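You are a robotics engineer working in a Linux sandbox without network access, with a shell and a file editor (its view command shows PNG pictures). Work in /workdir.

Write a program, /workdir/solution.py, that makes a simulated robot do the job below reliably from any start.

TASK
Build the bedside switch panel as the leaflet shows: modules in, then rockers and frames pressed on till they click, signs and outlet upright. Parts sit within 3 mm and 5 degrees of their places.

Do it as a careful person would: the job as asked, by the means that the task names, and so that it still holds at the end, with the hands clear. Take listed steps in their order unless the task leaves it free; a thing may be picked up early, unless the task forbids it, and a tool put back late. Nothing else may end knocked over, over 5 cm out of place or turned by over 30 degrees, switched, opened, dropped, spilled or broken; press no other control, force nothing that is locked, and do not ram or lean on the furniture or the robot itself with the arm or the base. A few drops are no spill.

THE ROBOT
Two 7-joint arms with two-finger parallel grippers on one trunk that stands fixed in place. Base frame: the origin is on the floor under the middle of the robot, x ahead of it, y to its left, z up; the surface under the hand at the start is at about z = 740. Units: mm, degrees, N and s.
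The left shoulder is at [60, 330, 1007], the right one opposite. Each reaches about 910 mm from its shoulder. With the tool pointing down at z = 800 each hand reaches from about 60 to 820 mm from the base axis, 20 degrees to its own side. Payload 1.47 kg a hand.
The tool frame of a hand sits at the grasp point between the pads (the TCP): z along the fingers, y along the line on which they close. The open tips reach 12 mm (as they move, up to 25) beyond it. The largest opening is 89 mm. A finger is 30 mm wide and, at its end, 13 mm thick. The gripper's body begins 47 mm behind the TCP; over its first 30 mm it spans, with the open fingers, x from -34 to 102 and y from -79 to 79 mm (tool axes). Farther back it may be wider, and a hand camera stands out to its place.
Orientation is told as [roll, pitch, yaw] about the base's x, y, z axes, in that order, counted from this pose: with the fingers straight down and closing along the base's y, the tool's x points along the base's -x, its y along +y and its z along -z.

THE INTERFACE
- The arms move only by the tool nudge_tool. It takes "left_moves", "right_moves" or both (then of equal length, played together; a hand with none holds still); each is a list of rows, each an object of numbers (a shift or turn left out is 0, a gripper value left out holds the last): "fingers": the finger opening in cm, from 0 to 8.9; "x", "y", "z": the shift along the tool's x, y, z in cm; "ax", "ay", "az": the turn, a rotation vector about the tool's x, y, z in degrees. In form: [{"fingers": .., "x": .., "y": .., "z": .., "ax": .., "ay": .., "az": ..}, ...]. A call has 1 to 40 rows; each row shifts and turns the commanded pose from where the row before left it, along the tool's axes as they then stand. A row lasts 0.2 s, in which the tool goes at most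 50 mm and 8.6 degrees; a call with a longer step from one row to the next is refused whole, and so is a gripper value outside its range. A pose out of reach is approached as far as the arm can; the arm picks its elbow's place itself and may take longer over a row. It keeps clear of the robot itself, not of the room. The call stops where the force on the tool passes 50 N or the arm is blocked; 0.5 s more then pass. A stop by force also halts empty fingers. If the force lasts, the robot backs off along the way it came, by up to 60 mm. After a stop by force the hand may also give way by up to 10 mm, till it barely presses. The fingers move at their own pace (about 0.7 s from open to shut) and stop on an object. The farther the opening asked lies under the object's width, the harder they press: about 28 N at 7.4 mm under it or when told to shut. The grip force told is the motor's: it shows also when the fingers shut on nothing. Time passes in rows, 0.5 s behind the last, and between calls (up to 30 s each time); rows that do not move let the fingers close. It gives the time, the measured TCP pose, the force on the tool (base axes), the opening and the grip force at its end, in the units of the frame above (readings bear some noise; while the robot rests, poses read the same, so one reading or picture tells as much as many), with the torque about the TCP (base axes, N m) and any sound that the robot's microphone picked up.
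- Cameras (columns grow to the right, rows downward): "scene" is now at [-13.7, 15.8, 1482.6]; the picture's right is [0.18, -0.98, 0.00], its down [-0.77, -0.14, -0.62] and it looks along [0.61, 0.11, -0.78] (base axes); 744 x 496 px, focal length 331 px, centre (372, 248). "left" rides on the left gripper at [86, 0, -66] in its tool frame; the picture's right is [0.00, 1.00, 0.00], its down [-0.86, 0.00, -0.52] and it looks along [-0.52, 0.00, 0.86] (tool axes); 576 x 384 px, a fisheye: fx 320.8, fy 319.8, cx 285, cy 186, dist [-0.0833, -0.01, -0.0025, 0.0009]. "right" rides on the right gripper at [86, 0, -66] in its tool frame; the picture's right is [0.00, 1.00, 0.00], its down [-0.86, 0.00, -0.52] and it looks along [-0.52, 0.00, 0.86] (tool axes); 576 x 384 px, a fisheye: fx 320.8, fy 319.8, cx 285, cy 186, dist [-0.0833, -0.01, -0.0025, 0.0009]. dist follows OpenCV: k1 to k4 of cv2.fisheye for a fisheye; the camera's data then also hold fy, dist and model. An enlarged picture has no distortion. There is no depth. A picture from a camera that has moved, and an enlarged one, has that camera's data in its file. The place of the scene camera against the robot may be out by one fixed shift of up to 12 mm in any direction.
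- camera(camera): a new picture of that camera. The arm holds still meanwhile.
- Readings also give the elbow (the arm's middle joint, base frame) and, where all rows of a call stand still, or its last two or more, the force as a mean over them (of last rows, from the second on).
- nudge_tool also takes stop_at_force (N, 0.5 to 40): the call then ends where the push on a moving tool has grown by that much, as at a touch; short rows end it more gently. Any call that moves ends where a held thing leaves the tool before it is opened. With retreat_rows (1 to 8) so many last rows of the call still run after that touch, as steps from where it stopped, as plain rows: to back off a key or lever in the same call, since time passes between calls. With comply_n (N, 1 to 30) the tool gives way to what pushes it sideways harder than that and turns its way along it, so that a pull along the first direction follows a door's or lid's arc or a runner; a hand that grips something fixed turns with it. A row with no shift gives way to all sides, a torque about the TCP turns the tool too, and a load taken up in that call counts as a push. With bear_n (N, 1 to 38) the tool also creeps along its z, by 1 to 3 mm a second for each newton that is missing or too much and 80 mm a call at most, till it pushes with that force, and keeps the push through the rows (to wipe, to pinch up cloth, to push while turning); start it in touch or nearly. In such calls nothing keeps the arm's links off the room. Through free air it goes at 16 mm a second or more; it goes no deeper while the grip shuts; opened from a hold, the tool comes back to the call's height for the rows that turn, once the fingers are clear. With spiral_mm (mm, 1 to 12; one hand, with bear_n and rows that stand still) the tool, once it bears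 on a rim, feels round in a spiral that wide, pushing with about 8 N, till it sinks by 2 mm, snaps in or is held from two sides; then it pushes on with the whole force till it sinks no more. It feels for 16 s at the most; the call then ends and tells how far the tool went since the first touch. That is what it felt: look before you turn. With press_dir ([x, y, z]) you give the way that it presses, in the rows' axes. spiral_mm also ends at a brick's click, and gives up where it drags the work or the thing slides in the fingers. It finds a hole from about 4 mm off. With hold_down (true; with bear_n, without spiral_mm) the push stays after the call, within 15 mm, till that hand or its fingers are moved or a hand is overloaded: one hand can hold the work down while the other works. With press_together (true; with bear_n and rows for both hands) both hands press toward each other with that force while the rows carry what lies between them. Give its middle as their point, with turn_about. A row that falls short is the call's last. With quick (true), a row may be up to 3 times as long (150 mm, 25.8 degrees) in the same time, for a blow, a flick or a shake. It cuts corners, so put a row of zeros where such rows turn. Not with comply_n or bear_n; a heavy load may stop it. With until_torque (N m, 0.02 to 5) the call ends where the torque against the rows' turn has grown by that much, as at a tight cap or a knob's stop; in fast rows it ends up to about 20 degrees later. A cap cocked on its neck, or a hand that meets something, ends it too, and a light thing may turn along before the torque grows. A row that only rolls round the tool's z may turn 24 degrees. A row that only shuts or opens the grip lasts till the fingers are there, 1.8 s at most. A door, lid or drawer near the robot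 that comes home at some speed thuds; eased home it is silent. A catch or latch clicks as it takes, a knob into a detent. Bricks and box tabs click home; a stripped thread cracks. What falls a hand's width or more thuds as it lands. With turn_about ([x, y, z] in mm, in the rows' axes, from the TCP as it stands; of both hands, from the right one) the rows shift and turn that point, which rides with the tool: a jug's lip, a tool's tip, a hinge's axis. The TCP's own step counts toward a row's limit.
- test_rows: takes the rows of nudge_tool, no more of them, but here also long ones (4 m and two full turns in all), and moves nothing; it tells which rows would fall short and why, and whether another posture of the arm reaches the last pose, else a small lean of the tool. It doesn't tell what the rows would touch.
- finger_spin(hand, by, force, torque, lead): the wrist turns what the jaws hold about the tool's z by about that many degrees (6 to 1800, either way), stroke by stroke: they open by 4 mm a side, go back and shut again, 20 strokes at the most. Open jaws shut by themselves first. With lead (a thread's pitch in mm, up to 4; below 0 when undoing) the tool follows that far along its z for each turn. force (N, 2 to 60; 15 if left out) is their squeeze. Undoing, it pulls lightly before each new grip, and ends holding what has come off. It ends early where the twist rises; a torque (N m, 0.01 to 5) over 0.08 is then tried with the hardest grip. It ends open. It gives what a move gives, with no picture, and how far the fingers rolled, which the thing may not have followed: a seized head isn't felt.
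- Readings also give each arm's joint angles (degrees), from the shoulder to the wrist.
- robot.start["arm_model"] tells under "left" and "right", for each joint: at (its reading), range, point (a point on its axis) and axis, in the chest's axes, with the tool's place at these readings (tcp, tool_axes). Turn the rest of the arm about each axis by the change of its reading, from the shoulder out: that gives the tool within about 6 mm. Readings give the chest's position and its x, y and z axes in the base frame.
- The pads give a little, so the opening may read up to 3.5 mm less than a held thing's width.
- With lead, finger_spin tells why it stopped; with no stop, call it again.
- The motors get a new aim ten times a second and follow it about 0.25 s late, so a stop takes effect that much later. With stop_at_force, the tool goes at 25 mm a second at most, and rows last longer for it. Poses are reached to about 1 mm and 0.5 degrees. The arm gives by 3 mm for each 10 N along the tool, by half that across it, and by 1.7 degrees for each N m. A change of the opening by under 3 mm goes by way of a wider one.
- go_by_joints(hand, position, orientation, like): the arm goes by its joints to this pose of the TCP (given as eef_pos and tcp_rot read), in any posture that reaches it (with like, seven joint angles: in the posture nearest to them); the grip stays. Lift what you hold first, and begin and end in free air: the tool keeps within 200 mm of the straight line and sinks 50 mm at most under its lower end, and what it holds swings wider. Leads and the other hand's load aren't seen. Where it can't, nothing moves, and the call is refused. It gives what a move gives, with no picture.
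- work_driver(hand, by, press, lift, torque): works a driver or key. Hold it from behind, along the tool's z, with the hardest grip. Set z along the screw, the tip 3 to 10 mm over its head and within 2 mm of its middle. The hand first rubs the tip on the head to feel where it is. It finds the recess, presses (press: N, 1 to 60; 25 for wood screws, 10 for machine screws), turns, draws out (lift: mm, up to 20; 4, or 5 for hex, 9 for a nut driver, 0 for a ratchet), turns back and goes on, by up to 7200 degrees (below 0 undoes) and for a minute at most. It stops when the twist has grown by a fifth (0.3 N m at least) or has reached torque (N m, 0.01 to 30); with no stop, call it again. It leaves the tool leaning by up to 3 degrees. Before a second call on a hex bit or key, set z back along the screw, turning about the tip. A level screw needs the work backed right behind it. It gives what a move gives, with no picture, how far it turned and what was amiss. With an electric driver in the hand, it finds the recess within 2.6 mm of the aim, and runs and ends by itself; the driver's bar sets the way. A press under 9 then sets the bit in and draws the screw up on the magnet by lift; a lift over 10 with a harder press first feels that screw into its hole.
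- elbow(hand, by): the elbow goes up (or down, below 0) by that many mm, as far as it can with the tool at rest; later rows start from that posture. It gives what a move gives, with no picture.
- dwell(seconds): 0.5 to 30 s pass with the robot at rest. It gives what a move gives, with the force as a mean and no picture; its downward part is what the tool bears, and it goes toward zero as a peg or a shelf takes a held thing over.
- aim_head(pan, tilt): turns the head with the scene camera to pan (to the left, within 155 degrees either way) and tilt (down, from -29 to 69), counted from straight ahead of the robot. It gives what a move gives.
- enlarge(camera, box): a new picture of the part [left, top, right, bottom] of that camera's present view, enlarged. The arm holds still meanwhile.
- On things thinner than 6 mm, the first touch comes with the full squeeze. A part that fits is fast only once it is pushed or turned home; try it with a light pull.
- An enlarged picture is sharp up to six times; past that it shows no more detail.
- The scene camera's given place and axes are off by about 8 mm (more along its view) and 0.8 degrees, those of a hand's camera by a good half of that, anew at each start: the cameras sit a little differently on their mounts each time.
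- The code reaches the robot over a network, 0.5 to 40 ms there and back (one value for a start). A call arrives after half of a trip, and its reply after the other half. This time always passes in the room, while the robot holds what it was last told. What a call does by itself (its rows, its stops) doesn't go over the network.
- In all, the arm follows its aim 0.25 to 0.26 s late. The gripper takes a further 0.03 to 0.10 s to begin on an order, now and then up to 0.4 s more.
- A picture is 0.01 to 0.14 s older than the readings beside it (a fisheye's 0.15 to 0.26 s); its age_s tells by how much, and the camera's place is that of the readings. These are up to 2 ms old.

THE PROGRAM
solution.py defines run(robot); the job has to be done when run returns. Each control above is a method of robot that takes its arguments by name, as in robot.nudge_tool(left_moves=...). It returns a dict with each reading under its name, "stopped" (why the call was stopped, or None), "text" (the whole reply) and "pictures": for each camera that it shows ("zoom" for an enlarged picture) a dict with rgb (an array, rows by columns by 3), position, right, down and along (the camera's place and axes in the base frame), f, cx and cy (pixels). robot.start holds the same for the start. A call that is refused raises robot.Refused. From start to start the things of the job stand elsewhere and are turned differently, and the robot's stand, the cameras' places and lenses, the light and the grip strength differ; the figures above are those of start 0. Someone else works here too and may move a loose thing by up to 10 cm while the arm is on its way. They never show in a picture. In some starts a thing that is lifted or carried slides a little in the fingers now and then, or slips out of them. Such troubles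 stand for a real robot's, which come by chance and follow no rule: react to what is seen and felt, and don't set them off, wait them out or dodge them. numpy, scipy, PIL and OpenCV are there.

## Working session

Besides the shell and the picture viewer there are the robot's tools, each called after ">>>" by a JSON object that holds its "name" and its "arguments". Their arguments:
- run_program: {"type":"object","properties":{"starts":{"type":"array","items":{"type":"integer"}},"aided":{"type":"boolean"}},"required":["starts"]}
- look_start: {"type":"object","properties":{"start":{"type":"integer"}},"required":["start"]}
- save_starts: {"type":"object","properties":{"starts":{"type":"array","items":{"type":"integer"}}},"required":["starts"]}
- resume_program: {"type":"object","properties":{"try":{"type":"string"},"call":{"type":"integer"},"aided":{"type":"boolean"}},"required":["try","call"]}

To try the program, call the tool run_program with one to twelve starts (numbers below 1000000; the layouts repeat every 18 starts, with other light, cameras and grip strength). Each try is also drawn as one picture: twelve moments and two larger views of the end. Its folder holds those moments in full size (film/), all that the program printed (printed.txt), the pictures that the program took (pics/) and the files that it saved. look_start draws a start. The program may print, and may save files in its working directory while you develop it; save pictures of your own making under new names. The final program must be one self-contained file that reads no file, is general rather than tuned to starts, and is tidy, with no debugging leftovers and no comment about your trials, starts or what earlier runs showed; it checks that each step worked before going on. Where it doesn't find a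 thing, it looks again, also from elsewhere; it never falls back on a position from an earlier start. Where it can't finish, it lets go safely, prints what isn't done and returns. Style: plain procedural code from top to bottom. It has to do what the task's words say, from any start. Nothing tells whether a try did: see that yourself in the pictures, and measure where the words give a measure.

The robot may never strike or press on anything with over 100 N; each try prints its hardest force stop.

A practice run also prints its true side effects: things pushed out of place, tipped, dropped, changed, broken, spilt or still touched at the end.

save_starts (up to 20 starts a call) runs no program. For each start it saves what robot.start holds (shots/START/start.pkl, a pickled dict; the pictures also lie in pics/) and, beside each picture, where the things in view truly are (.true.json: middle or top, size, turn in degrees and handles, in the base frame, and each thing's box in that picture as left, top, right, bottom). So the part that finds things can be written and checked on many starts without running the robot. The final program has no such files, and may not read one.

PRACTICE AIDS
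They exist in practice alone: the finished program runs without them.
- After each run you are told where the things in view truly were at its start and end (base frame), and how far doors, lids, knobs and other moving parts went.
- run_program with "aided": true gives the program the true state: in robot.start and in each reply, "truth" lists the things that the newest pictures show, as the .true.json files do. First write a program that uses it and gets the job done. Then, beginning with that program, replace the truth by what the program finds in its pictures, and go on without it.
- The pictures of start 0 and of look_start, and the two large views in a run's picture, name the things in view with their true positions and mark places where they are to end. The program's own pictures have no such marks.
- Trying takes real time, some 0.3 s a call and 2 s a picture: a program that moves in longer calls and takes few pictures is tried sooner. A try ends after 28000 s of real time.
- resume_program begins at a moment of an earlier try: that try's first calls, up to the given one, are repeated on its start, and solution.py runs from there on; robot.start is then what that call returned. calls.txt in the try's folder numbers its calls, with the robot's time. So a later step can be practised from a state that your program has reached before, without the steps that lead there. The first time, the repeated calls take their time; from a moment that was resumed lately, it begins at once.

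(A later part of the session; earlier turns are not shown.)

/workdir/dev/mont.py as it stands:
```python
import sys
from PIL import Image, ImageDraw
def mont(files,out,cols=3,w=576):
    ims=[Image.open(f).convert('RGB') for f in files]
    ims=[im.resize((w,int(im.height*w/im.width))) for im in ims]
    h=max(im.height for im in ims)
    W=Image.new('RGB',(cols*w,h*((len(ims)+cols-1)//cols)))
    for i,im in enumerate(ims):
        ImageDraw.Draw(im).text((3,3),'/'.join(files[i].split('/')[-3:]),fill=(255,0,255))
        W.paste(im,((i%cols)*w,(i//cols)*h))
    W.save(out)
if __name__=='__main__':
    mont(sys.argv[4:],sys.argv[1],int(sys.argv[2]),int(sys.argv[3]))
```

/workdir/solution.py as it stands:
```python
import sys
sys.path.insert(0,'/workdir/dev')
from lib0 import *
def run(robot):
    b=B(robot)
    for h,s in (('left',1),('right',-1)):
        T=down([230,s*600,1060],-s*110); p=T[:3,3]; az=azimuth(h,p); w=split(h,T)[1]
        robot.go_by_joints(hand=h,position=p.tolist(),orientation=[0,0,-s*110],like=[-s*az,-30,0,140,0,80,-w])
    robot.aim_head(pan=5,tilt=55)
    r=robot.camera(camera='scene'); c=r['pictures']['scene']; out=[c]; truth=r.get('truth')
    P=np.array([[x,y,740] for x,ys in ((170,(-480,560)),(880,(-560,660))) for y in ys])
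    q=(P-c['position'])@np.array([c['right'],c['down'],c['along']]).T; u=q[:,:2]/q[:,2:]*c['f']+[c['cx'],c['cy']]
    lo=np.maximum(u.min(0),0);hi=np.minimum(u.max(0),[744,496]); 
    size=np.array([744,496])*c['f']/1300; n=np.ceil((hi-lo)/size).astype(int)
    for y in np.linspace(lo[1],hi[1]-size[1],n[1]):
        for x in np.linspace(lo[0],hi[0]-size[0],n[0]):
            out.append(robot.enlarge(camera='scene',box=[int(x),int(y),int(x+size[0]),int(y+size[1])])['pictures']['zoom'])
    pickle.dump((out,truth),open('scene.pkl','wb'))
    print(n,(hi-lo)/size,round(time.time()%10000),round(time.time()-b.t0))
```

>>> {"name": "run_program", "arguments": {"starts": [18,23,30]}}

```text
start 18: the program ran to its end; ended at 9 s after 10 calls; force stops 0; side effects: none; picture: runs/011_start18/film.png
truly, at the start (base frame, mm): wide switch module middle [550.0, 354.0, 767.0], turned 79.0 degrees; wide switch module middle [548.0, -15.0, 767.0], turned -90.0 degrees; wide switch module middle [685.0, 423.0, 763.0], turned 149.0 degrees; wide switch module middle [706.0, 84.0, 755.0], turned -178.0 degrees; narrow switch module middle [706.0, 346.0, 749.0], turned 37.0 degrees; narrow switch module middle [530.0, 120.0, 767.0], turned -90.0 degrees; narrow switch module middle [445.0, 557.0, 752.0], turned 100.0 degrees; outlet module middle [548.0, -93.0, 768.0], turned -90.0 degrees; wide rocker middle [668.0, -156.0, 754.0], turned -98.0 degrees; wide rocker middle [628.0, 280.0, 754.0], turned -90.0 degrees; wide rocker middle [660.0, -102.0, 754.0], turned -109.0 degrees; wide rocker middle [642.0, 216.0, 754.0], turned -135.0 degrees; narrow rocker middle [620.0, 397.0, 754.0], turned 164.0 degrees; narrow rocker middle [618.0, 144.0, 754.0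], turned -124.0 degrees; narrow rocker middle [543.0, 72.0, 754.0], turned 127.0 degrees; cover frame middle [425.0, 425.0, 756.0], turned -90.0 degrees
truly, at the end (base frame, mm): wide switch module middle [550.0, 354.0, 767.0], turned 79.0 degrees; wide switch module middle [548.0, -15.0, 767.0], turned -90.0 degrees; wide switch module middle [685.0, 423.0, 763.0], turned 149.0 degrees; wide switch module middle [706.0, 84.0, 755.0], turned -178.0 degrees; narrow switch module middle [706.0, 346.0, 749.0], turned 37.0 degrees; narrow switch module middle [530.0, 120.0, 767.0], turned -90.0 degrees; narrow switch module middle [445.0, 557.0, 752.0], turned 100.0 degrees; outlet module middle [548.0, -93.0, 768.0], turned -90.0 degrees; wide rocker middle [668.0, -156.0, 754.0], turned -98.0 degrees; wide rocker middle [628.0, 280.0, 754.0], turned -90.0 degrees; wide rocker middle [660.0, -102.0, 754.0], turned -109.0 degrees; wide rocker middle [642.0, 216.0, 754.0], turned -135.0 degrees; narrow rocker middle [620.0, 397.0, 754.0], turned 164.0 degrees; narrow rocker middle [618.0, 144.0, 754.0], turned -124.0 degrees; narrow rocker middle [543.0, 72.0, 754.0], turned 127.0 degrees; cover frame middle [425.0, 425.0, 756.0], turned -90.0 degrees
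[3 2] [2.54157441 1.97456801] 576 13

start 23: the program ran to its end; ended at 9 s after 10 calls; force stops 0; side effects: none; picture: runs/011_start23/film.png
truly, at the start (base frame, mm): wide switch module middle [448.0, 132.0, 767.0], turned -90.0 degrees; wide switch module middle [563.0, -276.0, 767.0], turned 11.0 degrees; wide switch module middle [566.0, 271.0, 767.0], turned -165.0 degrees; wide switch module middle [454.0, 196.0, 767.0], turned 38.0 degrees; narrow switch module middle [482.0, 287.0, 767.0], turned -170.0 degrees; narrow switch module middle [545.0, 175.0, 767.0], turned -120.0 degrees; narrow switch module middle [237.0, 111.0, 757.0], turned 16.0 degrees; outlet module middle [455.0, -102.0, 768.0], turned 113.0 degrees; wide rocker middle [558.0, -25.0, 754.0], turned -146.0 degrees; wide rocker middle [568.0, 35.0, 754.0], turned 83.0 degrees; wide rocker middle [577.0, -97.0, 752.0], turned 124.0 degrees; wide rocker middle [605.0, 144.0, 744.0], turned -6.0 degrees; narrow rocker middle [565.0, 400.0, 754.0], turned -56.0 degrees; narrow rocker middle [638.0, -177.0, 744.0], turned 142.0 degrees; narrow rocker middle [534.0, -203.0, 754.0], turned -80.0 degrees; cover frame middle [325.0, 436.0, 756.0], turned -75.0 degrees
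truly, at the end (base frame, mm): wide switch module middle [448.0, 132.0, 767.0], turned -90.0 degrees; wide switch module middle [563.0, -276.0, 767.0], turned 11.0 degrees; wide switch module middle [566.0, 271.0, 767.0], turned -165.0 degrees; wide switch module middle [454.0, 196.0, 767.0], turned 38.0 degrees; narrow switch module middle [482.0, 287.0, 767.0], turned -170.0 degrees; narrow switch module middle [545.0, 175.0, 767.0], turned -120.0 degrees; narrow switch module middle [237.0, 111.0, 757.0], turned 16.0 degrees; outlet module middle [455.0, -102.0, 768.0], turned 113.0 degrees; wide rocker middle [558.0, -25.0, 754.0], turned -146.0 degrees; wide rocker middle [568.0, 35.0, 754.0], turned 83.0 degrees; wide rocker middle [577.0, -97.0, 752.0], turned 124.0 degrees; wide rocker middle [605.0, 144.0, 744.0], turned -6.0 degrees; narrow rocker middle [565.0, 400.0, 754.0], turned -56.0 degrees; narrow rocker middle [638.0, -177.0, 744.0], turned 142.0 degrees; narrow rocker middle [534.0, -203.0, 754.0], turned -80.0 degrees; cover frame middle [325.0, 436.0, 756.0], turned -75.0 degrees
[3 2] [2.53896798 1.96935469] 577 13

start 30: the program ran to its end; ended at 9 s after 10 calls; force stops 0; side effects: none; picture: runs/011_start30/film.png
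truly, at the start (base frame, mm): wide switch module middle [634.0, -9.0, 767.0], turned 22.0 degrees; wide switch module middle [657.0, -231.0, 767.0], turned 19.0 degrees; wide switch module middle [759.0, 313.0, 767.0], turned 115.0 degrees; wide switch module middle [700.0, -98.0, 767.0], turned -14.0 degrees; narrow switch module middle [504.0, 230.0, 767.0], turned 130.0 degrees; narrow switch module middle [435.0, 171.0, 757.0], turned -178.0 degrees; narrow switch module middle [628.0, -109.0, 767.0], turned -50.0 degrees; outlet module middle [783.0, -294.0, 765.0], turned -3.0 degrees; wide rocker middle [776.0, -85.0, 752.0], turned -79.0 degrees; wide rocker middle [754.0, 140.0, 754.0], turned 96.0 degrees; wide rocker middle [734.0, -411.0, 751.0], turned -15.0 degrees; wide rocker middle [634.0, 70.0, 754.0], turned -156.0 degrees; narrow rocker middle [768.0, 253.0, 754.0], turned -109.0 degrees; narrow rocker middle [430.0, -214.0, 744.0], turned 179.0 degrees; narrow rocker middle [703.0, 230.0, 754.0], turned 130.0 degrees; cover frame middle [488.0, 340.0, 756.0], turned -67.0 degrees
truly, at the end (base frame, mm): wide switch module middle [634.0, -9.0, 767.0], turned 22.0 degrees; wide switch module middle [657.0, -231.0, 767.0], turned 19.0 degrees; wide switch module middle [759.0, 313.0, 767.0], turned 115.0 degrees; wide switch module middle [700.0, -98.0, 767.0], turned -14.0 degrees; narrow switch module middle [504.0, 230.0, 767.0], turned 130.0 degrees; narrow switch module middle [435.0, 171.0, 757.0], turned -178.0 degrees; narrow switch module middle [628.0, -109.0, 767.0], turned -50.0 degrees; outlet module middle [783.0, -294.0, 765.0], turned -3.0 degrees; wide rocker middle [776.0, -85.0, 752.0], turned -79.0 degrees; wide rocker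 middle [754.0, 140.0, 754.0], turned 96.0 degrees; wide rocker middle [734.0, -411.0, 751.0], turned -15.0 degrees; wide rocker middle [634.0, 70.0, 754.0], turned -156.0 degrees; narrow rocker middle [768.0, 253.0, 754.0], turned -109.0 degrees; narrow rocker middle [430.0, -214.0, 744.0], turned 179.0 degrees; narrow rocker middle [703.0, 230.0, 754.0], turned 130.0 degrees; cover frame middle [488.0, 340.0, 756.0], turned -67.0 degrees
[3 2] [2.54259664 1.97564057] 576 13
```

```bash
cd /workdir; ls runs; cat > dev/mos.py <<'EOF'
import pickle,numpy as np,cv2,sys
def mosaic(out):
    T=out[1:]; f=T[0]['f']
    C=np.array([[t['cx'],t['cy']] for t in T])*f/np.array([[t['f']] for t in T]); c=C.max(0); size=np.ceil(c-C.min(0)+[744,496]).astype(int)
    M=np.zeros((size[1],size[0],3),np.uint8)
    for t in T:
        s=f/t['f']; A=np.array([[s,0,c[0]-s*t['cx']],[0,s,c[1]-s*t['cy']]])
        cv2.warpAffine(t['rgb'],A,tuple(size),M,borderMode=cv2.BORDER_TRANSPARENT)
    return M
if __name__=='__main__':
    out,_=pickle.load(open(sys.argv[1],'rb')); M=mosaic(out); print(M.shape,[t['f'] for t in out])
    cv2.imwrite(sys.argv[2],M[...,::-1])
EOF
python3 dev/mos.py runs/*_start30/scene.pkl pics/m.png;  python3 dev/mont.py pics/m2.png 3 600 runs/01*_start{18,23,30}/pics/*[1-9]_scene.png
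```

```text
002_start1
003_start0
004_start0
006_start0
007_start0
008_start0
009_start0
010_start0
011_start18
011_start23
011_start30
(981, 1890, 3) [330.0, 1298.9, 1298.9, 1298.9, 1298.9, 1298.9, 1298.9]
```

View /workdir/pics/m.png

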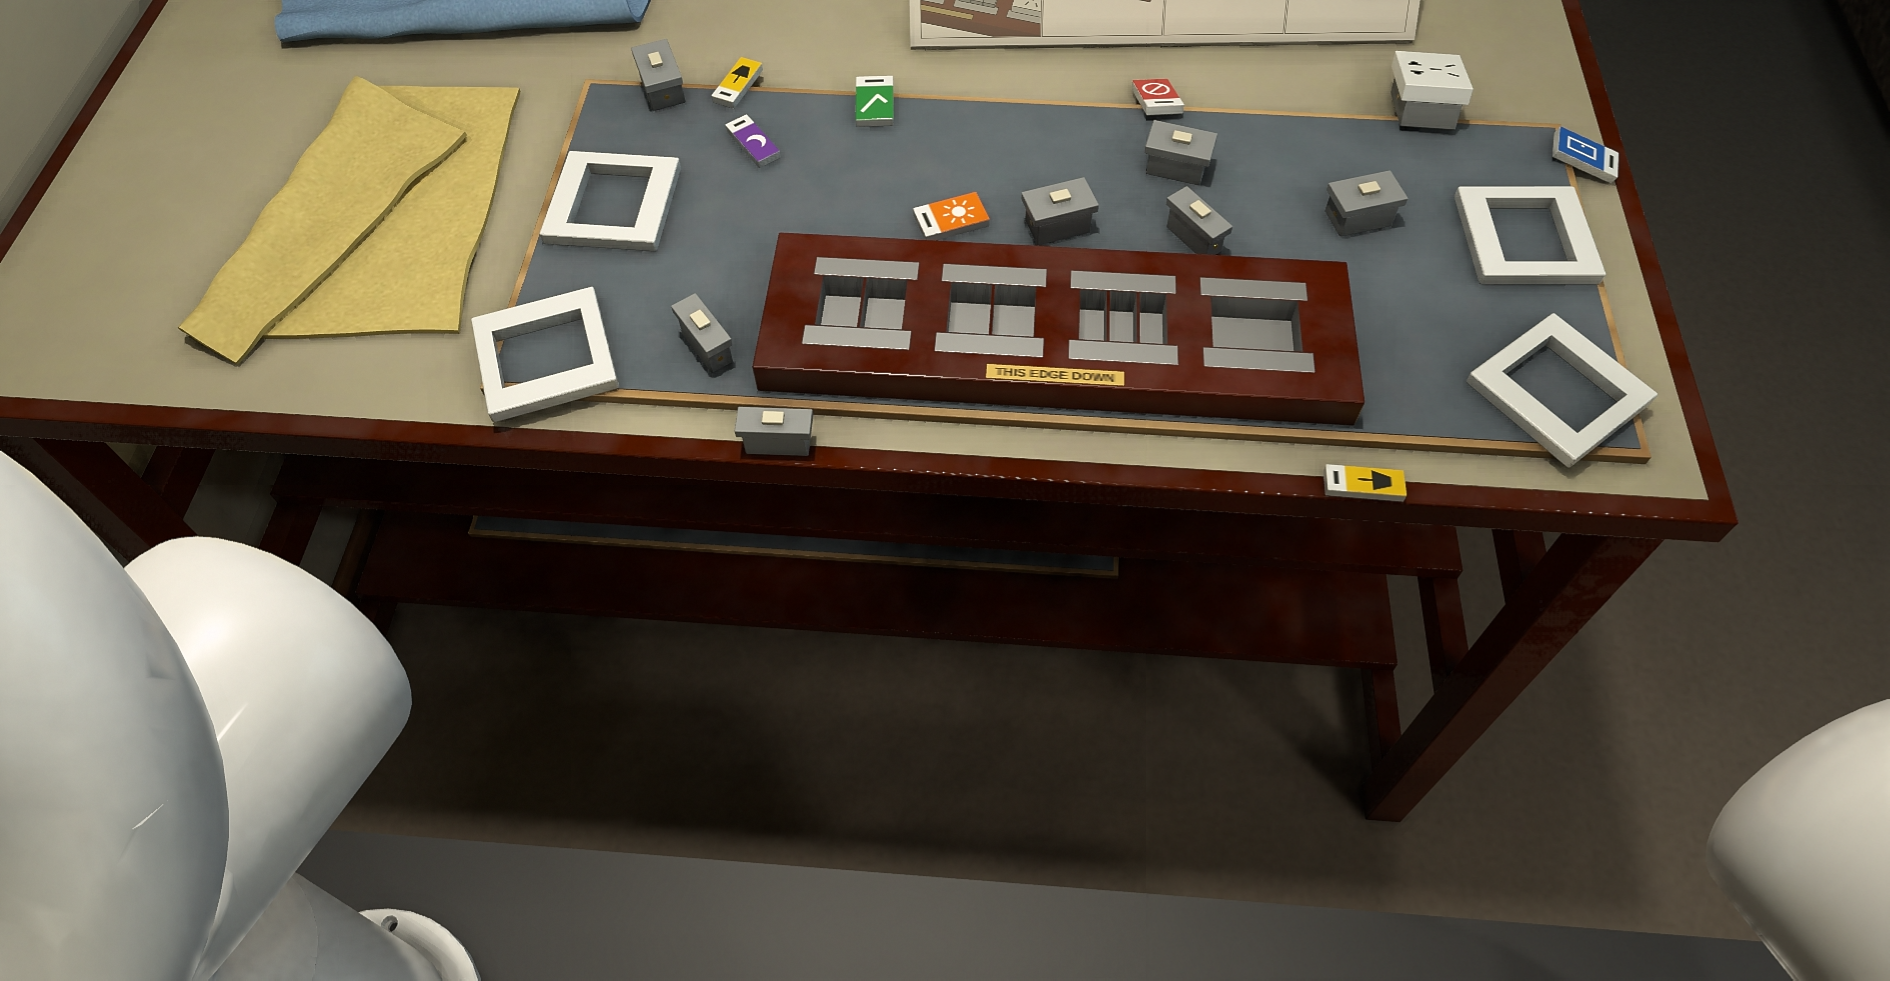

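View /workdir/pics/m2.png

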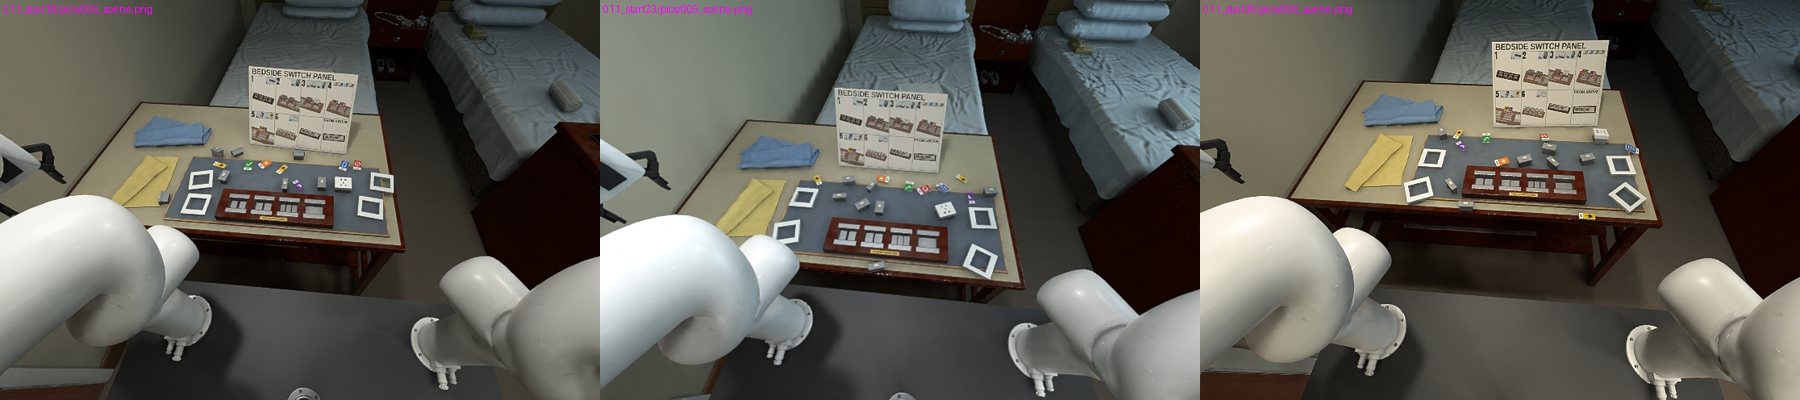

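```bash
cd /workdir; sed -i 's/(880,(-560,660))) for y in ys\])/(880,(-560,660))) for y in ys]+[[1000,0,1030]])/; s/^    print(n,.*$//' solution.py; sed -i 's/down(\[230,s\*600,1060\],-s\*110)/down([200,s*620,1060],-s*110)/' solution.py
```

```text
(no output)
```

>>> {"name": "run_program", "arguments": {"starts": [0,1,2,3,4,5,6,7,8,9,10,11]}}

```text
start 0: the program ran to its end; ended at 9 s after 13 calls; force stops 0; side effects: none; picture: runs/012_start0/film.png
truly, at the start (base frame, mm): wide switch module middle [550.0, 354.0, 767.0], turned 79.0 degrees; wide switch module middle [548.0, -15.0, 767.0], turned -90.0 degrees; wide switch module middle [685.0, 423.0, 763.0], turned 149.0 degrees; wide switch module middle [706.0, 84.0, 755.0], turned -178.0 degrees; narrow switch module middle [706.0, 346.0, 749.0], turned 37.0 degrees; narrow switch module middle [530.0, 120.0, 767.0], turned -90.0 degrees; narrow switch module middle [445.0, 557.0, 752.0], turned 100.0 degrees; outlet module middle [548.0, -93.0, 768.0], turned -90.0 degrees; wide rocker middle [668.0, -156.0, 754.0], turned -98.0 degrees; wide rocker middle [628.0, 280.0, 754.0], turned -90.0 degrees; wide rocker middle [660.0, -102.0, 754.0], turned -109.0 degrees; wide rocker middle [642.0, 216.0, 754.0], turned -135.0 degrees; narrow rocker middle [620.0, 397.0, 754.0], turned 164.0 degrees; narrow rocker middle [618.0, 144.0, 754.0], turned -124.0 degrees; narrow rocker middle [543.0, 72.0, 754.0], turned 127.0 degrees; cover frame middle [425.0, 425.0, 756.0], turned -90.0 degrees
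truly, at the end (base frame, mm): wide switch module middle [550.0, 354.0, 767.0], turned 79.0 degrees; wide switch module middle [548.0, -15.0, 767.0], turned -90.0 degrees; wide switch module middle [685.0, 423.0, 763.0], turned 149.0 degrees; wide switch module middle [706.0, 84.0, 755.0], turned -178.0 degrees; narrow switch module middle [706.0, 346.0, 749.0], turned 37.0 degrees; narrow switch module middle [530.0, 120.0, 767.0], turned -90.0 degrees; narrow switch module middle [445.0, 557.0, 752.0], turned 100.0 degrees; outlet module middle [548.0, -93.0, 768.0], turned -90.0 degrees; wide rocker middle [668.0, -156.0, 754.0], turned -98.0 degrees; wide rocker middle [628.0, 280.0, 754.0], turned -90.0 degrees; wide rocker middle [660.0, -102.0, 754.0], turned -109.0 degrees; wide rocker middle [642.0, 216.0, 754.0], turned -135.0 degrees; narrow rocker middle [620.0, 397.0, 754.0], turned 164.0 degrees; narrow rocker middle [618.0, 144.0, 754.0], turned -124.0 degrees; narrow rocker middle [543.0, 72.0, 754.0], turned 127.0 degrees; cover frame middle [425.0, 425.0, 756.0], turned -90.0 degrees

start 1: the program ran to its end; ended at 9 s after 13 calls; force stops 0; side effects: none; picture: runs/012_start1/film.png
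truly, at the start (base frame, mm): wide switch module middle [763.0, 354.0, 757.0], turned -74.0 degrees; wide switch module middle [696.0, -160.0, 767.0], turned -144.0 degrees; wide switch module middle [440.0, 322.0, 767.0], turned -92.0 degrees; wide switch module middle [705.0, 146.0, 767.0], turned 85.0 degrees; narrow switch module middle [642.0, 125.0, 767.0], turned 28.0 degrees; narrow switch module middle [522.0, 332.0, 767.0], turned -116.0 degrees; narrow switch module middle [388.0, 50.0, 757.0], turned -8.0 degrees; outlet module middle [598.0, -143.0, 768.0], turned -90.0 degrees; wide rocker middle [725.0, 8.0, 752.0], turned -90.0 degrees; wide rocker middle [692.0, 331.0, 754.0], turned -145.0 degrees; wide rocker middle [805.0, -189.0, 744.0], turned 154.0 degrees; wide rocker middle [604.0, 192.0, 754.0], turned 75.0 degrees; narrow rocker middle [542.0, 386.0, 754.0], turned -108.0 degrees; narrow rocker middle [607.0, 50.0, 754.0], turned -103.0 degrees; narrow rocker middle [732.0, 67.0, 751.0], turned 115.0 degrees; cover frame middle [435.0, 440.0, 756.0], turned -160.0 degrees
truly, at the end (base frame, mm): wide switch module middle [763.0, 354.0, 757.0], turned -74.0 degrees; wide switch module middle [696.0, -160.0, 767.0], turned -144.0 degrees; wide switch module middle [440.0, 322.0, 767.0], turned -92.0 degrees; wide switch module middle [705.0, 146.0, 767.0], turned 85.0 degrees; narrow switch module middle [642.0, 125.0, 767.0], turned 28.0 degrees; narrow switch module middle [522.0, 332.0, 767.0], turned -116.0 degrees; narrow switch module middle [388.0, 50.0, 757.0], turned -8.0 degrees; outlet module middle [598.0, -143.0, 768.0], turned -90.0 degrees; wide rocker middle [725.0, 8.0, 752.0], turned -90.0 degrees; wide rocker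 middle [692.0, 331.0, 754.0], turned -145.0 degrees; wide rocker middle [805.0, -189.0, 744.0], turned 154.0 degrees; wide rocker middle [604.0, 192.0, 754.0], turned 75.0 degrees; narrow rocker middle [542.0, 386.0, 754.0], turned -108.0 degrees; narrow rocker middle [607.0, 50.0, 754.0], turned -103.0 degrees; narrow rocker middle [732.0, 67.0, 751.0], turned 115.0 degrees; cover frame middle [435.0, 440.0, 756.0], turned -160.0 degrees

start 2: the program ran to its end; ended at 9 s after 13 calls; force stops 0; side effects: none; picture: runs/012_start2/film.png
truly, at the start (base frame, mm): wide switch module middle [591.0, 131.0, 757.0], turned 173.0 degrees; wide switch module middle [430.0, -196.0, 767.0], turned 77.0 degrees; wide switch module middle [398.0, 239.0, 767.0], turned -103.0 degrees; wide switch module middle [561.0, -54.0, 767.0], turned 131.0 degrees; narrow switch module middle [344.0, 357.0, 753.0], turned -76.0 degrees; narrow switch module middle [476.0, -71.0, 767.0], turned -173.0 degrees; narrow switch module middle [418.0, 92.0, 767.0], turned 178.0 degrees; outlet module middle [590.0, -385.0, 764.0], turned 23.0 degrees; wide rocker middle [434.0, -144.0, 754.0], turned -80.0 degrees; wide rocker middle [477.0, 141.0, 754.0], turned -49.0 degrees; wide rocker middle [524.0, -161.0, 754.0], turned 73.0 degrees; wide rocker middle [495.0, 22.0, 754.0], turned 151.0 degrees; narrow rocker middle [561.0, 297.0, 754.0], turned -16.0 degrees; narrow rocker middle [514.0, -355.0, 754.0], turned 43.0 degrees; narrow rocker middle [447.0, -284.0, 754.0], turned 41.0 degrees; cover frame middle [284.0, 222.0, 756.0], turned 179.0 degrees
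truly, at the end (base frame, mm): wide switch module middle [591.0, 131.0, 757.0], turned 173.0 degrees; wide switch module middle [430.0, -196.0, 767.0], turned 77.0 degrees; wide switch module middle [398.0, 239.0, 767.0], turned -103.0 degrees; wide switch module middle [561.0, -54.0, 767.0], turned 131.0 degrees; narrow switch module middle [344.0, 357.0, 753.0], turned -76.0 degrees; narrow switch module middle [476.0, -71.0, 767.0], turned -173.0 degrees; narrow switch module middle [418.0, 92.0, 767.0], turned 178.0 degrees; outlet module middle [590.0, -385.0, 764.0], turned 23.0 degrees; wide rocker middle [434.0, -144.0, 754.0], turned -80.0 degrees; wide rocker middle [477.0, 141.0, 754.0], turned -49.0 degrees; wide rocker middle [524.0, -161.0, 754.0], turned 73.0 degrees; wide rocker middle [495.0, 22.0, 754.0], turned 151.0 degrees; narrow rocker middle [561.0, 297.0, 754.0], turned -16.0 degrees; narrow rocker middle [514.0, -355.0, 754.0], turned 43.0 degrees; narrow rocker middle [447.0, -284.0, 754.0], turned 41.0 degrees; cover frame middle [284.0, 222.0, 756.0], turned 179.0 degrees

start 3: the program ran to its end; ended at 9 s after 13 calls; force stops 0; side effects: none; picture: runs/012_start3/film.png
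truly, at the start (base frame, mm): wide switch module middle [548.0, 132.0, 767.0], turned -90.0 degrees; wide switch module middle [689.0, -60.0, 757.0], turned 169.0 degrees; wide switch module middle [534.0, 349.0, 767.0], turned 88.0 degrees; wide switch module middle [548.0, 2.0, 767.0], turned -90.0 degrees; narrow switch module middle [612.0, 271.0, 767.0], turned 88.0 degrees; narrow switch module middle [562.0, 55.0, 767.0], turned 173.0 degrees; narrow switch module middle [548.0, 202.0, 767.0], turned -90.0 degrees; outlet module middle [403.0, -285.0, 768.0], turned -77.0 degrees; wide rocker middle [639.0, -52.0, 754.0], turned -9.0 degrees; wide rocker middle [624.0, 315.0, 754.0], turned -88.0 degrees; wide rocker middle [522.0, -64.0, 754.0], turned 179.0 degrees; wide rocker middle [663.0, 151.0, 754.0], turned -11.0 degrees; narrow rocker middle [434.0, 451.0, 754.0], turned 81.0 degrees; narrow rocker middle [651.0, -249.0, 754.0], turned 20.0 degrees; narrow rocker middle [644.0, 27.0, 754.0], turned -173.0 degrees; cover frame middle [425.0, 375.0, 756.0], turned -90.0 degrees
truly, at the end (base frame, mm): wide switch module middle [548.0, 132.0, 767.0], turned -90.0 degrees; wide switch module middle [689.0, -60.0, 757.0], turned 169.0 degrees; wide switch module middle [534.0, 349.0, 767.0], turned 88.0 degrees; wide switch module middle [548.0, 2.0, 767.0], turned -90.0 degrees; narrow switch module middle [612.0, 271.0, 767.0], turned 88.0 degrees; narrow switch module middle [562.0, 55.0, 767.0], turned 173.0 degrees; narrow switch module middle [548.0, 202.0, 767.0], turned -90.0 degrees; outlet module middle [403.0, -285.0, 768.0], turned -77.0 degrees; wide rocker middle [639.0, -52.0, 754.0], turned -9.0 degrees; wide rocker middle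 [624.0, 315.0, 754.0], turned -88.0 degrees; wide rocker middle [522.0, -64.0, 754.0], turned 179.0 degrees; wide rocker middle [663.0, 151.0, 754.0], turned -11.0 degrees; narrow rocker middle [434.0, 451.0, 754.0], turned 81.0 degrees; narrow rocker middle [651.0, -249.0, 754.0], turned 20.0 degrees; narrow rocker middle [644.0, 27.0, 754.0], turned -173.0 degrees; cover frame middle [425.0, 375.0, 756.0], turned -90.0 degrees

start 4: the program ran to its end; ended at 9 s after 13 calls; force stops 0; side effects: none; picture: runs/012_start4/film.png
truly, at the start (base frame, mm): wide switch module middle [432.0, -28.0, 767.0], turned 115.0 degrees; wide switch module middle [516.0, -319.0, 767.0], turned 107.0 degrees; wide switch module middle [521.0, 94.0, 767.0], turned 29.0 degrees; wide switch module middle [525.0, -140.0, 767.0], turned -5.0 degrees; narrow switch module middle [448.0, 117.0, 767.0], turned -90.0 degrees; narrow switch module middle [456.0, -162.0, 767.0], turned -2.0 degrees; narrow switch module middle [587.0, 252.0, 762.0], turned 55.0 degrees; outlet module middle [487.0, -246.0, 768.0], turned -107.0 degrees; wide rocker middle [286.0, -300.0, 754.0], turned 9.0 degrees; wide rocker middle [446.0, 53.0, 754.0], turned 73.0 degrees; wide rocker middle [589.0, -333.0, 750.0], turned -54.0 degrees; wide rocker middle [572.0, 19.0, 753.0], turned 33.0 degrees; narrow rocker middle [412.0, 202.0, 754.0], turned 103.0 degrees; narrow rocker middle [579.0, -419.0, 749.0], turned 180.0 degrees; narrow rocker middle [582.0, -186.0, 751.0], turned -117.0 degrees; cover frame middle [293.0, 246.0, 756.0], turned 42.0 degrees
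truly, at the end (base frame, mm): wide switch module middle [432.0, -28.0, 767.0], turned 115.0 degrees; wide switch module middle [516.0, -319.0, 767.0], turned 107.0 degrees; wide switch module middle [521.0, 94.0, 767.0], turned 29.0 degrees; wide switch module middle [525.0, -140.0, 767.0], turned -5.0 degrees; narrow switch module middle [448.0, 117.0, 767.0], turned -90.0 degrees; narrow switch module middle [456.0, -162.0, 767.0], turned -2.0 degrees; narrow switch module middle [587.0, 252.0, 762.0], turned 55.0 degrees; outlet module middle [487.0, -246.0, 768.0], turned -107.0 degrees; wide rocker middle [286.0, -300.0, 754.0], turned 9.0 degrees; wide rocker middle [446.0, 53.0, 754.0], turned 73.0 degrees; wide rocker middle [589.0, -333.0, 750.0], turned -54.0 degrees; wide rocker middle [572.0, 19.0, 753.0], turned 33.0 degrees; narrow rocker middle [412.0, 202.0, 754.0], turned 103.0 degrees; narrow rocker middle [579.0, -419.0, 749.0], turned 180.0 degrees; narrow rocker middle [582.0, -186.0, 751.0], turned -117.0 degrees; cover frame middle [293.0, 246.0, 756.0], turned 42.0 degrees

start 5: the program ran to its end; ended at 9 s after 13 calls; force stops 0; side effects: none; picture: runs/012_start5/film.png
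truly, at the start (base frame, mm): wide switch module middle [448.0, 132.0, 767.0], turned -90.0 degrees; wide switch module middle [563.0, -276.0, 767.0], turned 11.0 degrees; wide switch module middle [566.0, 271.0, 767.0], turned -165.0 degrees; wide switch module middle [454.0, 196.0, 767.0], turned 38.0 degrees; narrow switch module middle [482.0, 287.0, 767.0], turned -170.0 degrees; narrow switch module middle [545.0, 175.0, 767.0], turned -120.0 degrees; narrow switch module middle [237.0, 111.0, 757.0], turned 16.0 degrees; outlet module middle [455.0, -102.0, 768.0], turned 113.0 degrees; wide rocker middle [558.0, -25.0, 754.0], turned -146.0 degrees; wide rocker middle [568.0, 35.0, 754.0], turned 83.0 degrees; wide rocker middle [577.0, -97.0, 752.0], turned 124.0 degrees; wide rocker middle [605.0, 144.0, 744.0], turned -6.0 degrees; narrow rocker middle [565.0, 400.0, 754.0], turned -56.0 degrees; narrow rocker middle [638.0, -177.0, 744.0], turned 142.0 degrees; narrow rocker middle [534.0, -203.0, 754.0], turned -80.0 degrees; cover frame middle [325.0, 436.0, 756.0], turned -75.0 degrees
truly, at the end (base frame, mm): wide switch module middle [448.0, 132.0, 767.0], turned -90.0 degrees; wide switch module middle [563.0, -276.0, 767.0], turned 11.0 degrees; wide switch module middle [566.0, 271.0, 767.0], turned -165.0 degrees; wide switch module middle [454.0, 196.0, 767.0], turned 38.0 degrees; narrow switch module middle [482.0, 287.0, 767.0], turned -170.0 degrees; narrow switch module middle [545.0, 175.0, 767.0], turned -120.0 degrees; narrow switch module middle [237.0, 111.0, 757.0], turned 16.0 degrees; outlet module middle [455.0, -102.0, 768.0], turned 113.0 degrees; wide rocker middle [558.0, -25.0, 754.0], turned -146.0 degrees; wide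 rocker middle [568.0, 35.0, 754.0], turned 83.0 degrees; wide rocker middle [577.0, -97.0, 752.0], turned 124.0 degrees; wide rocker middle [605.0, 144.0, 744.0], turned -6.0 degrees; narrow rocker middle [565.0, 400.0, 754.0], turned -56.0 degrees; narrow rocker middle [638.0, -177.0, 744.0], turned 142.0 degrees; narrow rocker middle [534.0, -203.0, 754.0], turned -80.0 degrees; cover frame middle [325.0, 436.0, 756.0], turned -75.0 degrees

start 6: the program ran to its end; ended at 9 s after 13 calls; force stops 0; side effects: none; picture: runs/012_start6/film.png
truly, at the start (base frame, mm): wide switch module middle [519.0, 11.0, 767.0], turned 54.0 degrees; wide switch module middle [522.0, -182.0, 767.0], turned 110.0 degrees; wide switch module middle [548.0, 275.0, 767.0], turned -23.0 degrees; wide switch module middle [459.0, -182.0, 767.0], turned 6.0 degrees; narrow switch module middle [419.0, 75.0, 767.0], turned -12.0 degrees; narrow switch module middle [589.0, -123.0, 762.0], turned 94.0 degrees; narrow switch module middle [448.0, 7.0, 767.0], turned 176.0 degrees; outlet module middle [448.0, -293.0, 768.0], turned -90.0 degrees; wide rocker middle [518.0, -66.0, 754.0], turned 66.0 degrees; wide rocker middle [528.0, 80.0, 754.0], turned -90.0 degrees; wide rocker middle [594.0, -277.0, 744.0], turned 175.0 degrees; wide rocker middle [591.0, 42.0, 744.0], turned -178.0 degrees; narrow rocker middle [619.0, 206.0, 744.0], turned -31.0 degrees; narrow rocker middle [563.0, -388.0, 754.0], turned 126.0 degrees; narrow rocker middle [586.0, -32.0, 744.0], turned -16.0 degrees; cover frame middle [285.0, 219.0, 756.0], turned -18.0 degrees
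truly, at the end (base frame, mm): wide switch module middle [519.0, 11.0, 767.0], turned 54.0 degrees; wide switch module middle [522.0, -182.0, 767.0], turned 110.0 degrees; wide switch module middle [548.0, 275.0, 767.0], turned -23.0 degrees; wide switch module middle [459.0, -182.0, 767.0], turned 6.0 degrees; narrow switch module middle [419.0, 75.0, 767.0], turned -12.0 degrees; narrow switch module middle [589.0, -123.0, 762.0], turned 94.0 degrees; narrow switch module middle [448.0, 7.0, 767.0], turned 176.0 degrees; outlet module middle [448.0, -293.0, 768.0], turned -90.0 degrees; wide rocker middle [518.0, -66.0, 754.0], turned 66.0 degrees; wide rocker middle [528.0, 80.0, 754.0], turned -90.0 degrees; wide rocker middle [594.0, -277.0, 744.0], turned 175.0 degrees; wide rocker middle [591.0, 42.0, 744.0], turned -178.0 degrees; narrow rocker middle [619.0, 206.0, 744.0], turned -31.0 degrees; narrow rocker middle [563.0, -388.0, 754.0], turned 126.0 degrees; narrow rocker middle [586.0, -32.0, 744.0], turned -16.0 degrees; cover frame middle [285.0, 219.0, 756.0], turned -18.0 degrees

start 7: the program ran to its end; ended at 9 s after 13 calls; force stops 0; side effects: none; picture: runs/012_start7/film.png
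truly, at the start (base frame, mm): wide switch module middle [642.0, 152.0, 767.0], turned -107.0 degrees; wide switch module middle [548.0, -65.0, 767.0], turned -90.0 degrees; wide switch module middle [548.0, 332.0, 767.0], turned -90.0 degrees; wide switch module middle [548.0, 2.0, 767.0], turned -90.0 degrees; narrow switch module middle [668.0, 444.0, 767.0], turned -8.0 degrees; narrow switch module middle [561.0, 78.0, 767.0], turned -62.0 degrees; narrow switch module middle [335.0, 160.0, 757.0], turned 172.0 degrees; outlet module middle [652.0, -65.0, 768.0], turned 176.0 degrees; wide rocker middle [645.0, 45.0, 754.0], turned -105.0 degrees; wide rocker middle [539.0, 221.0, 754.0], turned -106.0 degrees; wide rocker middle [660.0, -7.0, 754.0], turned -97.0 degrees; wide rocker middle [652.0, 214.0, 754.0], turned 79.0 degrees; narrow rocker middle [389.0, 461.0, 754.0], turned -23.0 degrees; narrow rocker middle [674.0, -191.0, 753.0], turned 92.0 degrees; narrow rocker middle [666.0, 374.0, 754.0], turned -133.0 degrees; cover frame middle [425.0, 375.0, 756.0], turned -90.0 degrees
truly, at the end (base frame, mm): wide switch module middle [642.0, 152.0, 767.0], turned -107.0 degrees; wide switch module middle [548.0, -65.0, 767.0], turned -90.0 degrees; wide switch module middle [548.0, 332.0, 767.0], turned -90.0 degrees; wide switch module middle [548.0, 2.0, 767.0], turned -90.0 degrees; narrow switch module middle [668.0, 444.0, 767.0], turned -8.0 degrees; narrow switch module middle [561.0, 78.0, 767.0], turned -62.0 degrees; narrow switch module middle [335.0, 160.0, 757.0], turned 172.0 degrees; outlet module middle [652.0, -65.0, 768.0], turned 176.0 degrees; wide rocker middle [645.0, 45.0, 754.0], turned -105.0 degrees; wide rocker middle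 [539.0, 221.0, 754.0], turned -106.0 degrees; wide rocker middle [660.0, -7.0, 754.0], turned -97.0 degrees; wide rocker middle [652.0, 214.0, 754.0], turned 79.0 degrees; narrow rocker middle [389.0, 461.0, 754.0], turned -23.0 degrees; narrow rocker middle [674.0, -191.0, 753.0], turned 92.0 degrees; narrow rocker middle [666.0, 374.0, 754.0], turned -133.0 degrees; cover frame middle [425.0, 375.0, 756.0], turned -90.0 degrees

start 8: the program ran to its end; ended at 9 s after 13 calls; force stops 0; side effects: none; picture: runs/012_start8/film.png
truly, at the start (base frame, mm): wide switch module middle [448.0, 132.0, 767.0], turned -90.0 degrees; wide switch module middle [448.0, -65.0, 767.0], turned -90.0 degrees; wide switch module middle [464.0, 241.0, 767.0], turned -148.0 degrees; wide switch module middle [509.0, 37.0, 767.0], turned -83.0 degrees; narrow switch module middle [551.0, 358.0, 767.0], turned 29.0 degrees; narrow switch module middle [534.0, -23.0, 767.0], turned -143.0 degrees; narrow switch module middle [594.0, 17.0, 757.0], turned 5.0 degrees; outlet module middle [377.0, -296.0, 768.0], turned -126.0 degrees; wide rocker middle [449.0, -122.0, 754.0], turned 165.0 degrees; wide rocker middle [449.0, 60.0, 754.0], turned -176.0 degrees; wide rocker middle [521.0, -306.0, 752.0], turned 59.0 degrees; wide rocker middle [568.0, 165.0, 754.0], turned 41.0 degrees; narrow rocker middle [488.0, 314.0, 754.0], turned -106.0 degrees; narrow rocker middle [604.0, -180.0, 744.0], turned 60.0 degrees; narrow rocker middle [528.0, 90.0, 754.0], turned -90.0 degrees; cover frame middle [320.0, 400.0, 756.0], turned -54.0 degrees
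truly, at the end (base frame, mm): wide switch module middle [448.0, 132.0, 767.0], turned -90.0 degrees; wide switch module middle [448.0, -65.0, 767.0], turned -90.0 degrees; wide switch module middle [464.0, 241.0, 767.0], turned -148.0 degrees; wide switch module middle [509.0, 37.0, 767.0], turned -83.0 degrees; narrow switch module middle [551.0, 358.0, 767.0], turned 29.0 degrees; narrow switch module middle [534.0, -23.0, 767.0], turned -143.0 degrees; narrow switch module middle [594.0, 17.0, 757.0], turned 5.0 degrees; outlet module middle [377.0, -296.0, 768.0], turned -126.0 degrees; wide rocker middle [449.0, -122.0, 754.0], turned 165.0 degrees; wide rocker middle [449.0, 60.0, 754.0], turned -176.0 degrees; wide rocker middle [521.0, -306.0, 752.0], turned 59.0 degrees; wide rocker middle [568.0, 165.0, 754.0], turned 41.0 degrees; narrow rocker middle [488.0, 314.0, 754.0], turned -106.0 degrees; narrow rocker middle [604.0, -180.0, 744.0], turned 60.0 degrees; narrow rocker middle [528.0, 90.0, 754.0], turned -90.0 degrees; cover frame middle [320.0, 400.0, 756.0], turned -54.0 degrees

start 9: the program ran to its end; ended at 9 s after 13 calls; force stops 0; side effects: none; picture: runs/012_start9/film.png
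truly, at the start (base frame, mm): wide switch module middle [502.0, -84.0, 767.0], turned -157.0 degrees; wide switch module middle [614.0, -12.0, 767.0], turned -147.0 degrees; wide switch module middle [433.0, 435.0, 767.0], turned -115.0 degrees; wide switch module middle [498.0, 52.0, 767.0], turned -90.0 degrees; narrow switch module middle [660.0, 444.0, 749.0], turned -27.0 degrees; narrow switch module middle [536.0, 123.0, 767.0], turned -64.0 degrees; narrow switch module middle [658.0, 351.0, 749.0], turned 176.0 degrees; outlet module middle [394.0, -244.0, 768.0], turned -40.0 degrees; wide rocker middle [612.0, 82.0, 754.0], turned 130.0 degrees; wide rocker middle [616.0, 286.0, 754.0], turned 19.0 degrees; wide rocker middle [568.0, -92.0, 754.0], turned 39.0 degrees; wide rocker middle [525.0, 201.0, 754.0], turned -112.0 degrees; narrow rocker middle [543.0, 393.0, 754.0], turned -71.0 degrees; narrow rocker middle [635.0, -139.0, 744.0], turned -177.0 degrees; narrow rocker middle [607.0, 154.0, 754.0], turned -40.0 degrees; cover frame middle [339.0, 461.0, 756.0], turned 82.0 degrees
truly, at the end (base frame, mm): wide switch module middle [502.0, -84.0, 767.0], turned -157.0 degrees; wide switch module middle [614.0, -12.0, 767.0], turned -147.0 degrees; wide switch module middle [433.0, 435.0, 767.0], turned -115.0 degrees; wide switch module middle [498.0, 52.0, 767.0], turned -90.0 degrees; narrow switch module middle [660.0, 444.0, 749.0], turned -27.0 degrees; narrow switch module middle [536.0, 123.0, 767.0], turned -64.0 degrees; narrow switch module middle [658.0, 351.0, 749.0], turned 176.0 degrees; outlet module middle [394.0, -244.0, 768.0], turned -40.0 degrees; wide rocker middle [612.0, 82.0, 754.0], turned 130.0 degrees; wide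 rocker middle [616.0, 286.0, 754.0], turned 19.0 degrees; wide rocker middle [568.0, -92.0, 754.0], turned 39.0 degrees; wide rocker middle [525.0, 201.0, 754.0], turned -112.0 degrees; narrow rocker middle [543.0, 393.0, 754.0], turned -71.0 degrees; narrow rocker middle [635.0, -139.0, 744.0], turned -177.0 degrees; narrow rocker middle [607.0, 154.0, 754.0], turned -40.0 degrees; cover frame middle [339.0, 461.0, 756.0], turned 82.0 degrees

start 10: the program ran to its end; ended at 8 s after 13 calls; force stops 0; side effects: none; picture: runs/012_start10/film.png
truly, at the start (base frame, mm): wide switch module middle [548.0, 132.0, 767.0], turned -90.0 degrees; wide switch module middle [548.0, -65.0, 767.0], turned -90.0 degrees; wide switch module middle [667.0, 360.0, 767.0], turned 9.0 degrees; wide switch module middle [557.0, 19.0, 767.0], turned -2.0 degrees; narrow switch module middle [639.0, 106.0, 767.0], turned -4.0 degrees; narrow switch module middle [548.0, 67.0, 767.0], turned -90.0 degrees; narrow switch module middle [548.0, 202.0, 767.0], turned -90.0 degrees; outlet module middle [633.0, -151.0, 768.0], turned -8.0 degrees; wide rocker middle [664.0, 16.0, 754.0], turned -2.0 degrees; wide rocker middle [697.0, 130.0, 744.0], turned 176.0 degrees; wide rocker middle [682.0, -231.0, 751.0], turned 119.0 degrees; wide rocker middle [621.0, 198.0, 754.0], turned -115.0 degrees; narrow rocker middle [666.0, 273.0, 754.0], turned 100.0 degrees; narrow rocker middle [642.0, -76.0, 754.0], turned -44.0 degrees; narrow rocker middle [594.0, 319.0, 754.0], turned -65.0 degrees; cover frame middle [451.0, 416.0, 756.0], turned 162.0 degrees
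truly, at the end (base frame, mm): wide switch module middle [548.0, 132.0, 767.0], turned -90.0 degrees; wide switch module middle [548.0, -65.0, 767.0], turned -90.0 degrees; wide switch module middle [667.0, 360.0, 767.0], turned 9.0 degrees; wide switch module middle [557.0, 19.0, 767.0], turned -2.0 degrees; narrow switch module middle [639.0, 106.0, 767.0], turned -4.0 degrees; narrow switch module middle [548.0, 67.0, 767.0], turned -90.0 degrees; narrow switch module middle [548.0, 202.0, 767.0], turned -90.0 degrees; outlet module middle [633.0, -151.0, 768.0], turned -8.0 degrees; wide rocker middle [664.0, 16.0, 754.0], turned -2.0 degrees; wide rocker middle [697.0, 130.0, 744.0], turned 176.0 degrees; wide rocker middle [682.0, -231.0, 751.0], turned 119.0 degrees; wide rocker middle [621.0, 198.0, 754.0], turned -115.0 degrees; narrow rocker middle [666.0, 273.0, 754.0], turned 100.0 degrees; narrow rocker middle [642.0, -76.0, 754.0], turned -44.0 degrees; narrow rocker middle [594.0, 319.0, 754.0], turned -65.0 degrees; cover frame middle [451.0, 416.0, 756.0], turned 162.0 degrees

start 11: the program ran to its end; ended at 9 s after 13 calls; force stops 0; side effects: none; picture: runs/012_start11/film.png
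truly, at the start (base frame, mm): wide switch module middle [606.0, 134.0, 767.0], turned 157.0 degrees; wide switch module middle [758.0, 14.0, 755.0], turned -159.0 degrees; wide switch module middle [581.0, 348.0, 767.0], turned 99.0 degrees; wide switch module middle [663.0, 270.0, 767.0], turned 137.0 degrees; narrow switch module middle [648.0, 372.0, 767.0], turned -179.0 degrees; narrow switch module middle [583.0, 56.0, 767.0], turned 140.0 degrees; narrow switch module middle [738.0, 466.0, 762.0], turned 115.0 degrees; outlet module middle [594.0, -33.0, 768.0], turned 145.0 degrees; wide rocker middle [727.0, 78.0, 752.0], turned 18.0 degrees; wide rocker middle [589.0, 251.0, 754.0], turned 131.0 degrees; wide rocker middle [735.0, -186.0, 750.0], turned -85.0 degrees; wide rocker middle [708.0, 152.0, 754.0], turned -5.0 degrees; narrow rocker middle [731.0, 342.0, 749.0], turned -7.0 degrees; narrow rocker middle [713.0, -108.0, 754.0], turned 92.0 degrees; narrow rocker middle [675.0, 34.0, 754.0], turned 171.0 degrees; cover frame middle [500.0, 462.0, 756.0], turned -36.0 degrees
truly, at the end (base frame, mm): wide switch module middle [606.0, 134.0, 767.0], turned 157.0 degrees; wide switch module middle [758.0, 14.0, 755.0], turned -159.0 degrees; wide switch module middle [581.0, 348.0, 767.0], turned 99.0 degrees; wide switch module middle [663.0, 270.0, 767.0], turned 137.0 degrees; narrow switch module middle [648.0, 372.0, 767.0], turned -179.0 degrees; narrow switch module middle [583.0, 56.0, 767.0], turned 140.0 degrees; narrow switch module middle [738.0, 466.0, 762.0], turned 115.0 degrees; outlet module middle [594.0, -33.0, 768.0], turned 145.0 degrees; wide rocker middle [727.0, 78.0, 752.0], turned 18.0 degrees; wide rocker middle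 [589.0, 251.0, 754.0], turned 131.0 degrees; wide rocker middle [735.0, -186.0, 750.0], turned -85.0 degrees; wide rocker middle [708.0, 152.0, 754.0], turned -5.0 degrees; narrow rocker middle [731.0, 342.0, 749.0], turned -7.0 degrees; narrow rocker middle [713.0, -108.0, 754.0], turned 92.0 degrees; narrow rocker middle [675.0, 34.0, 754.0], turned 171.0 degrees; cover frame middle [500.0, 462.0, 756.0], turned -36.0 degrees
```

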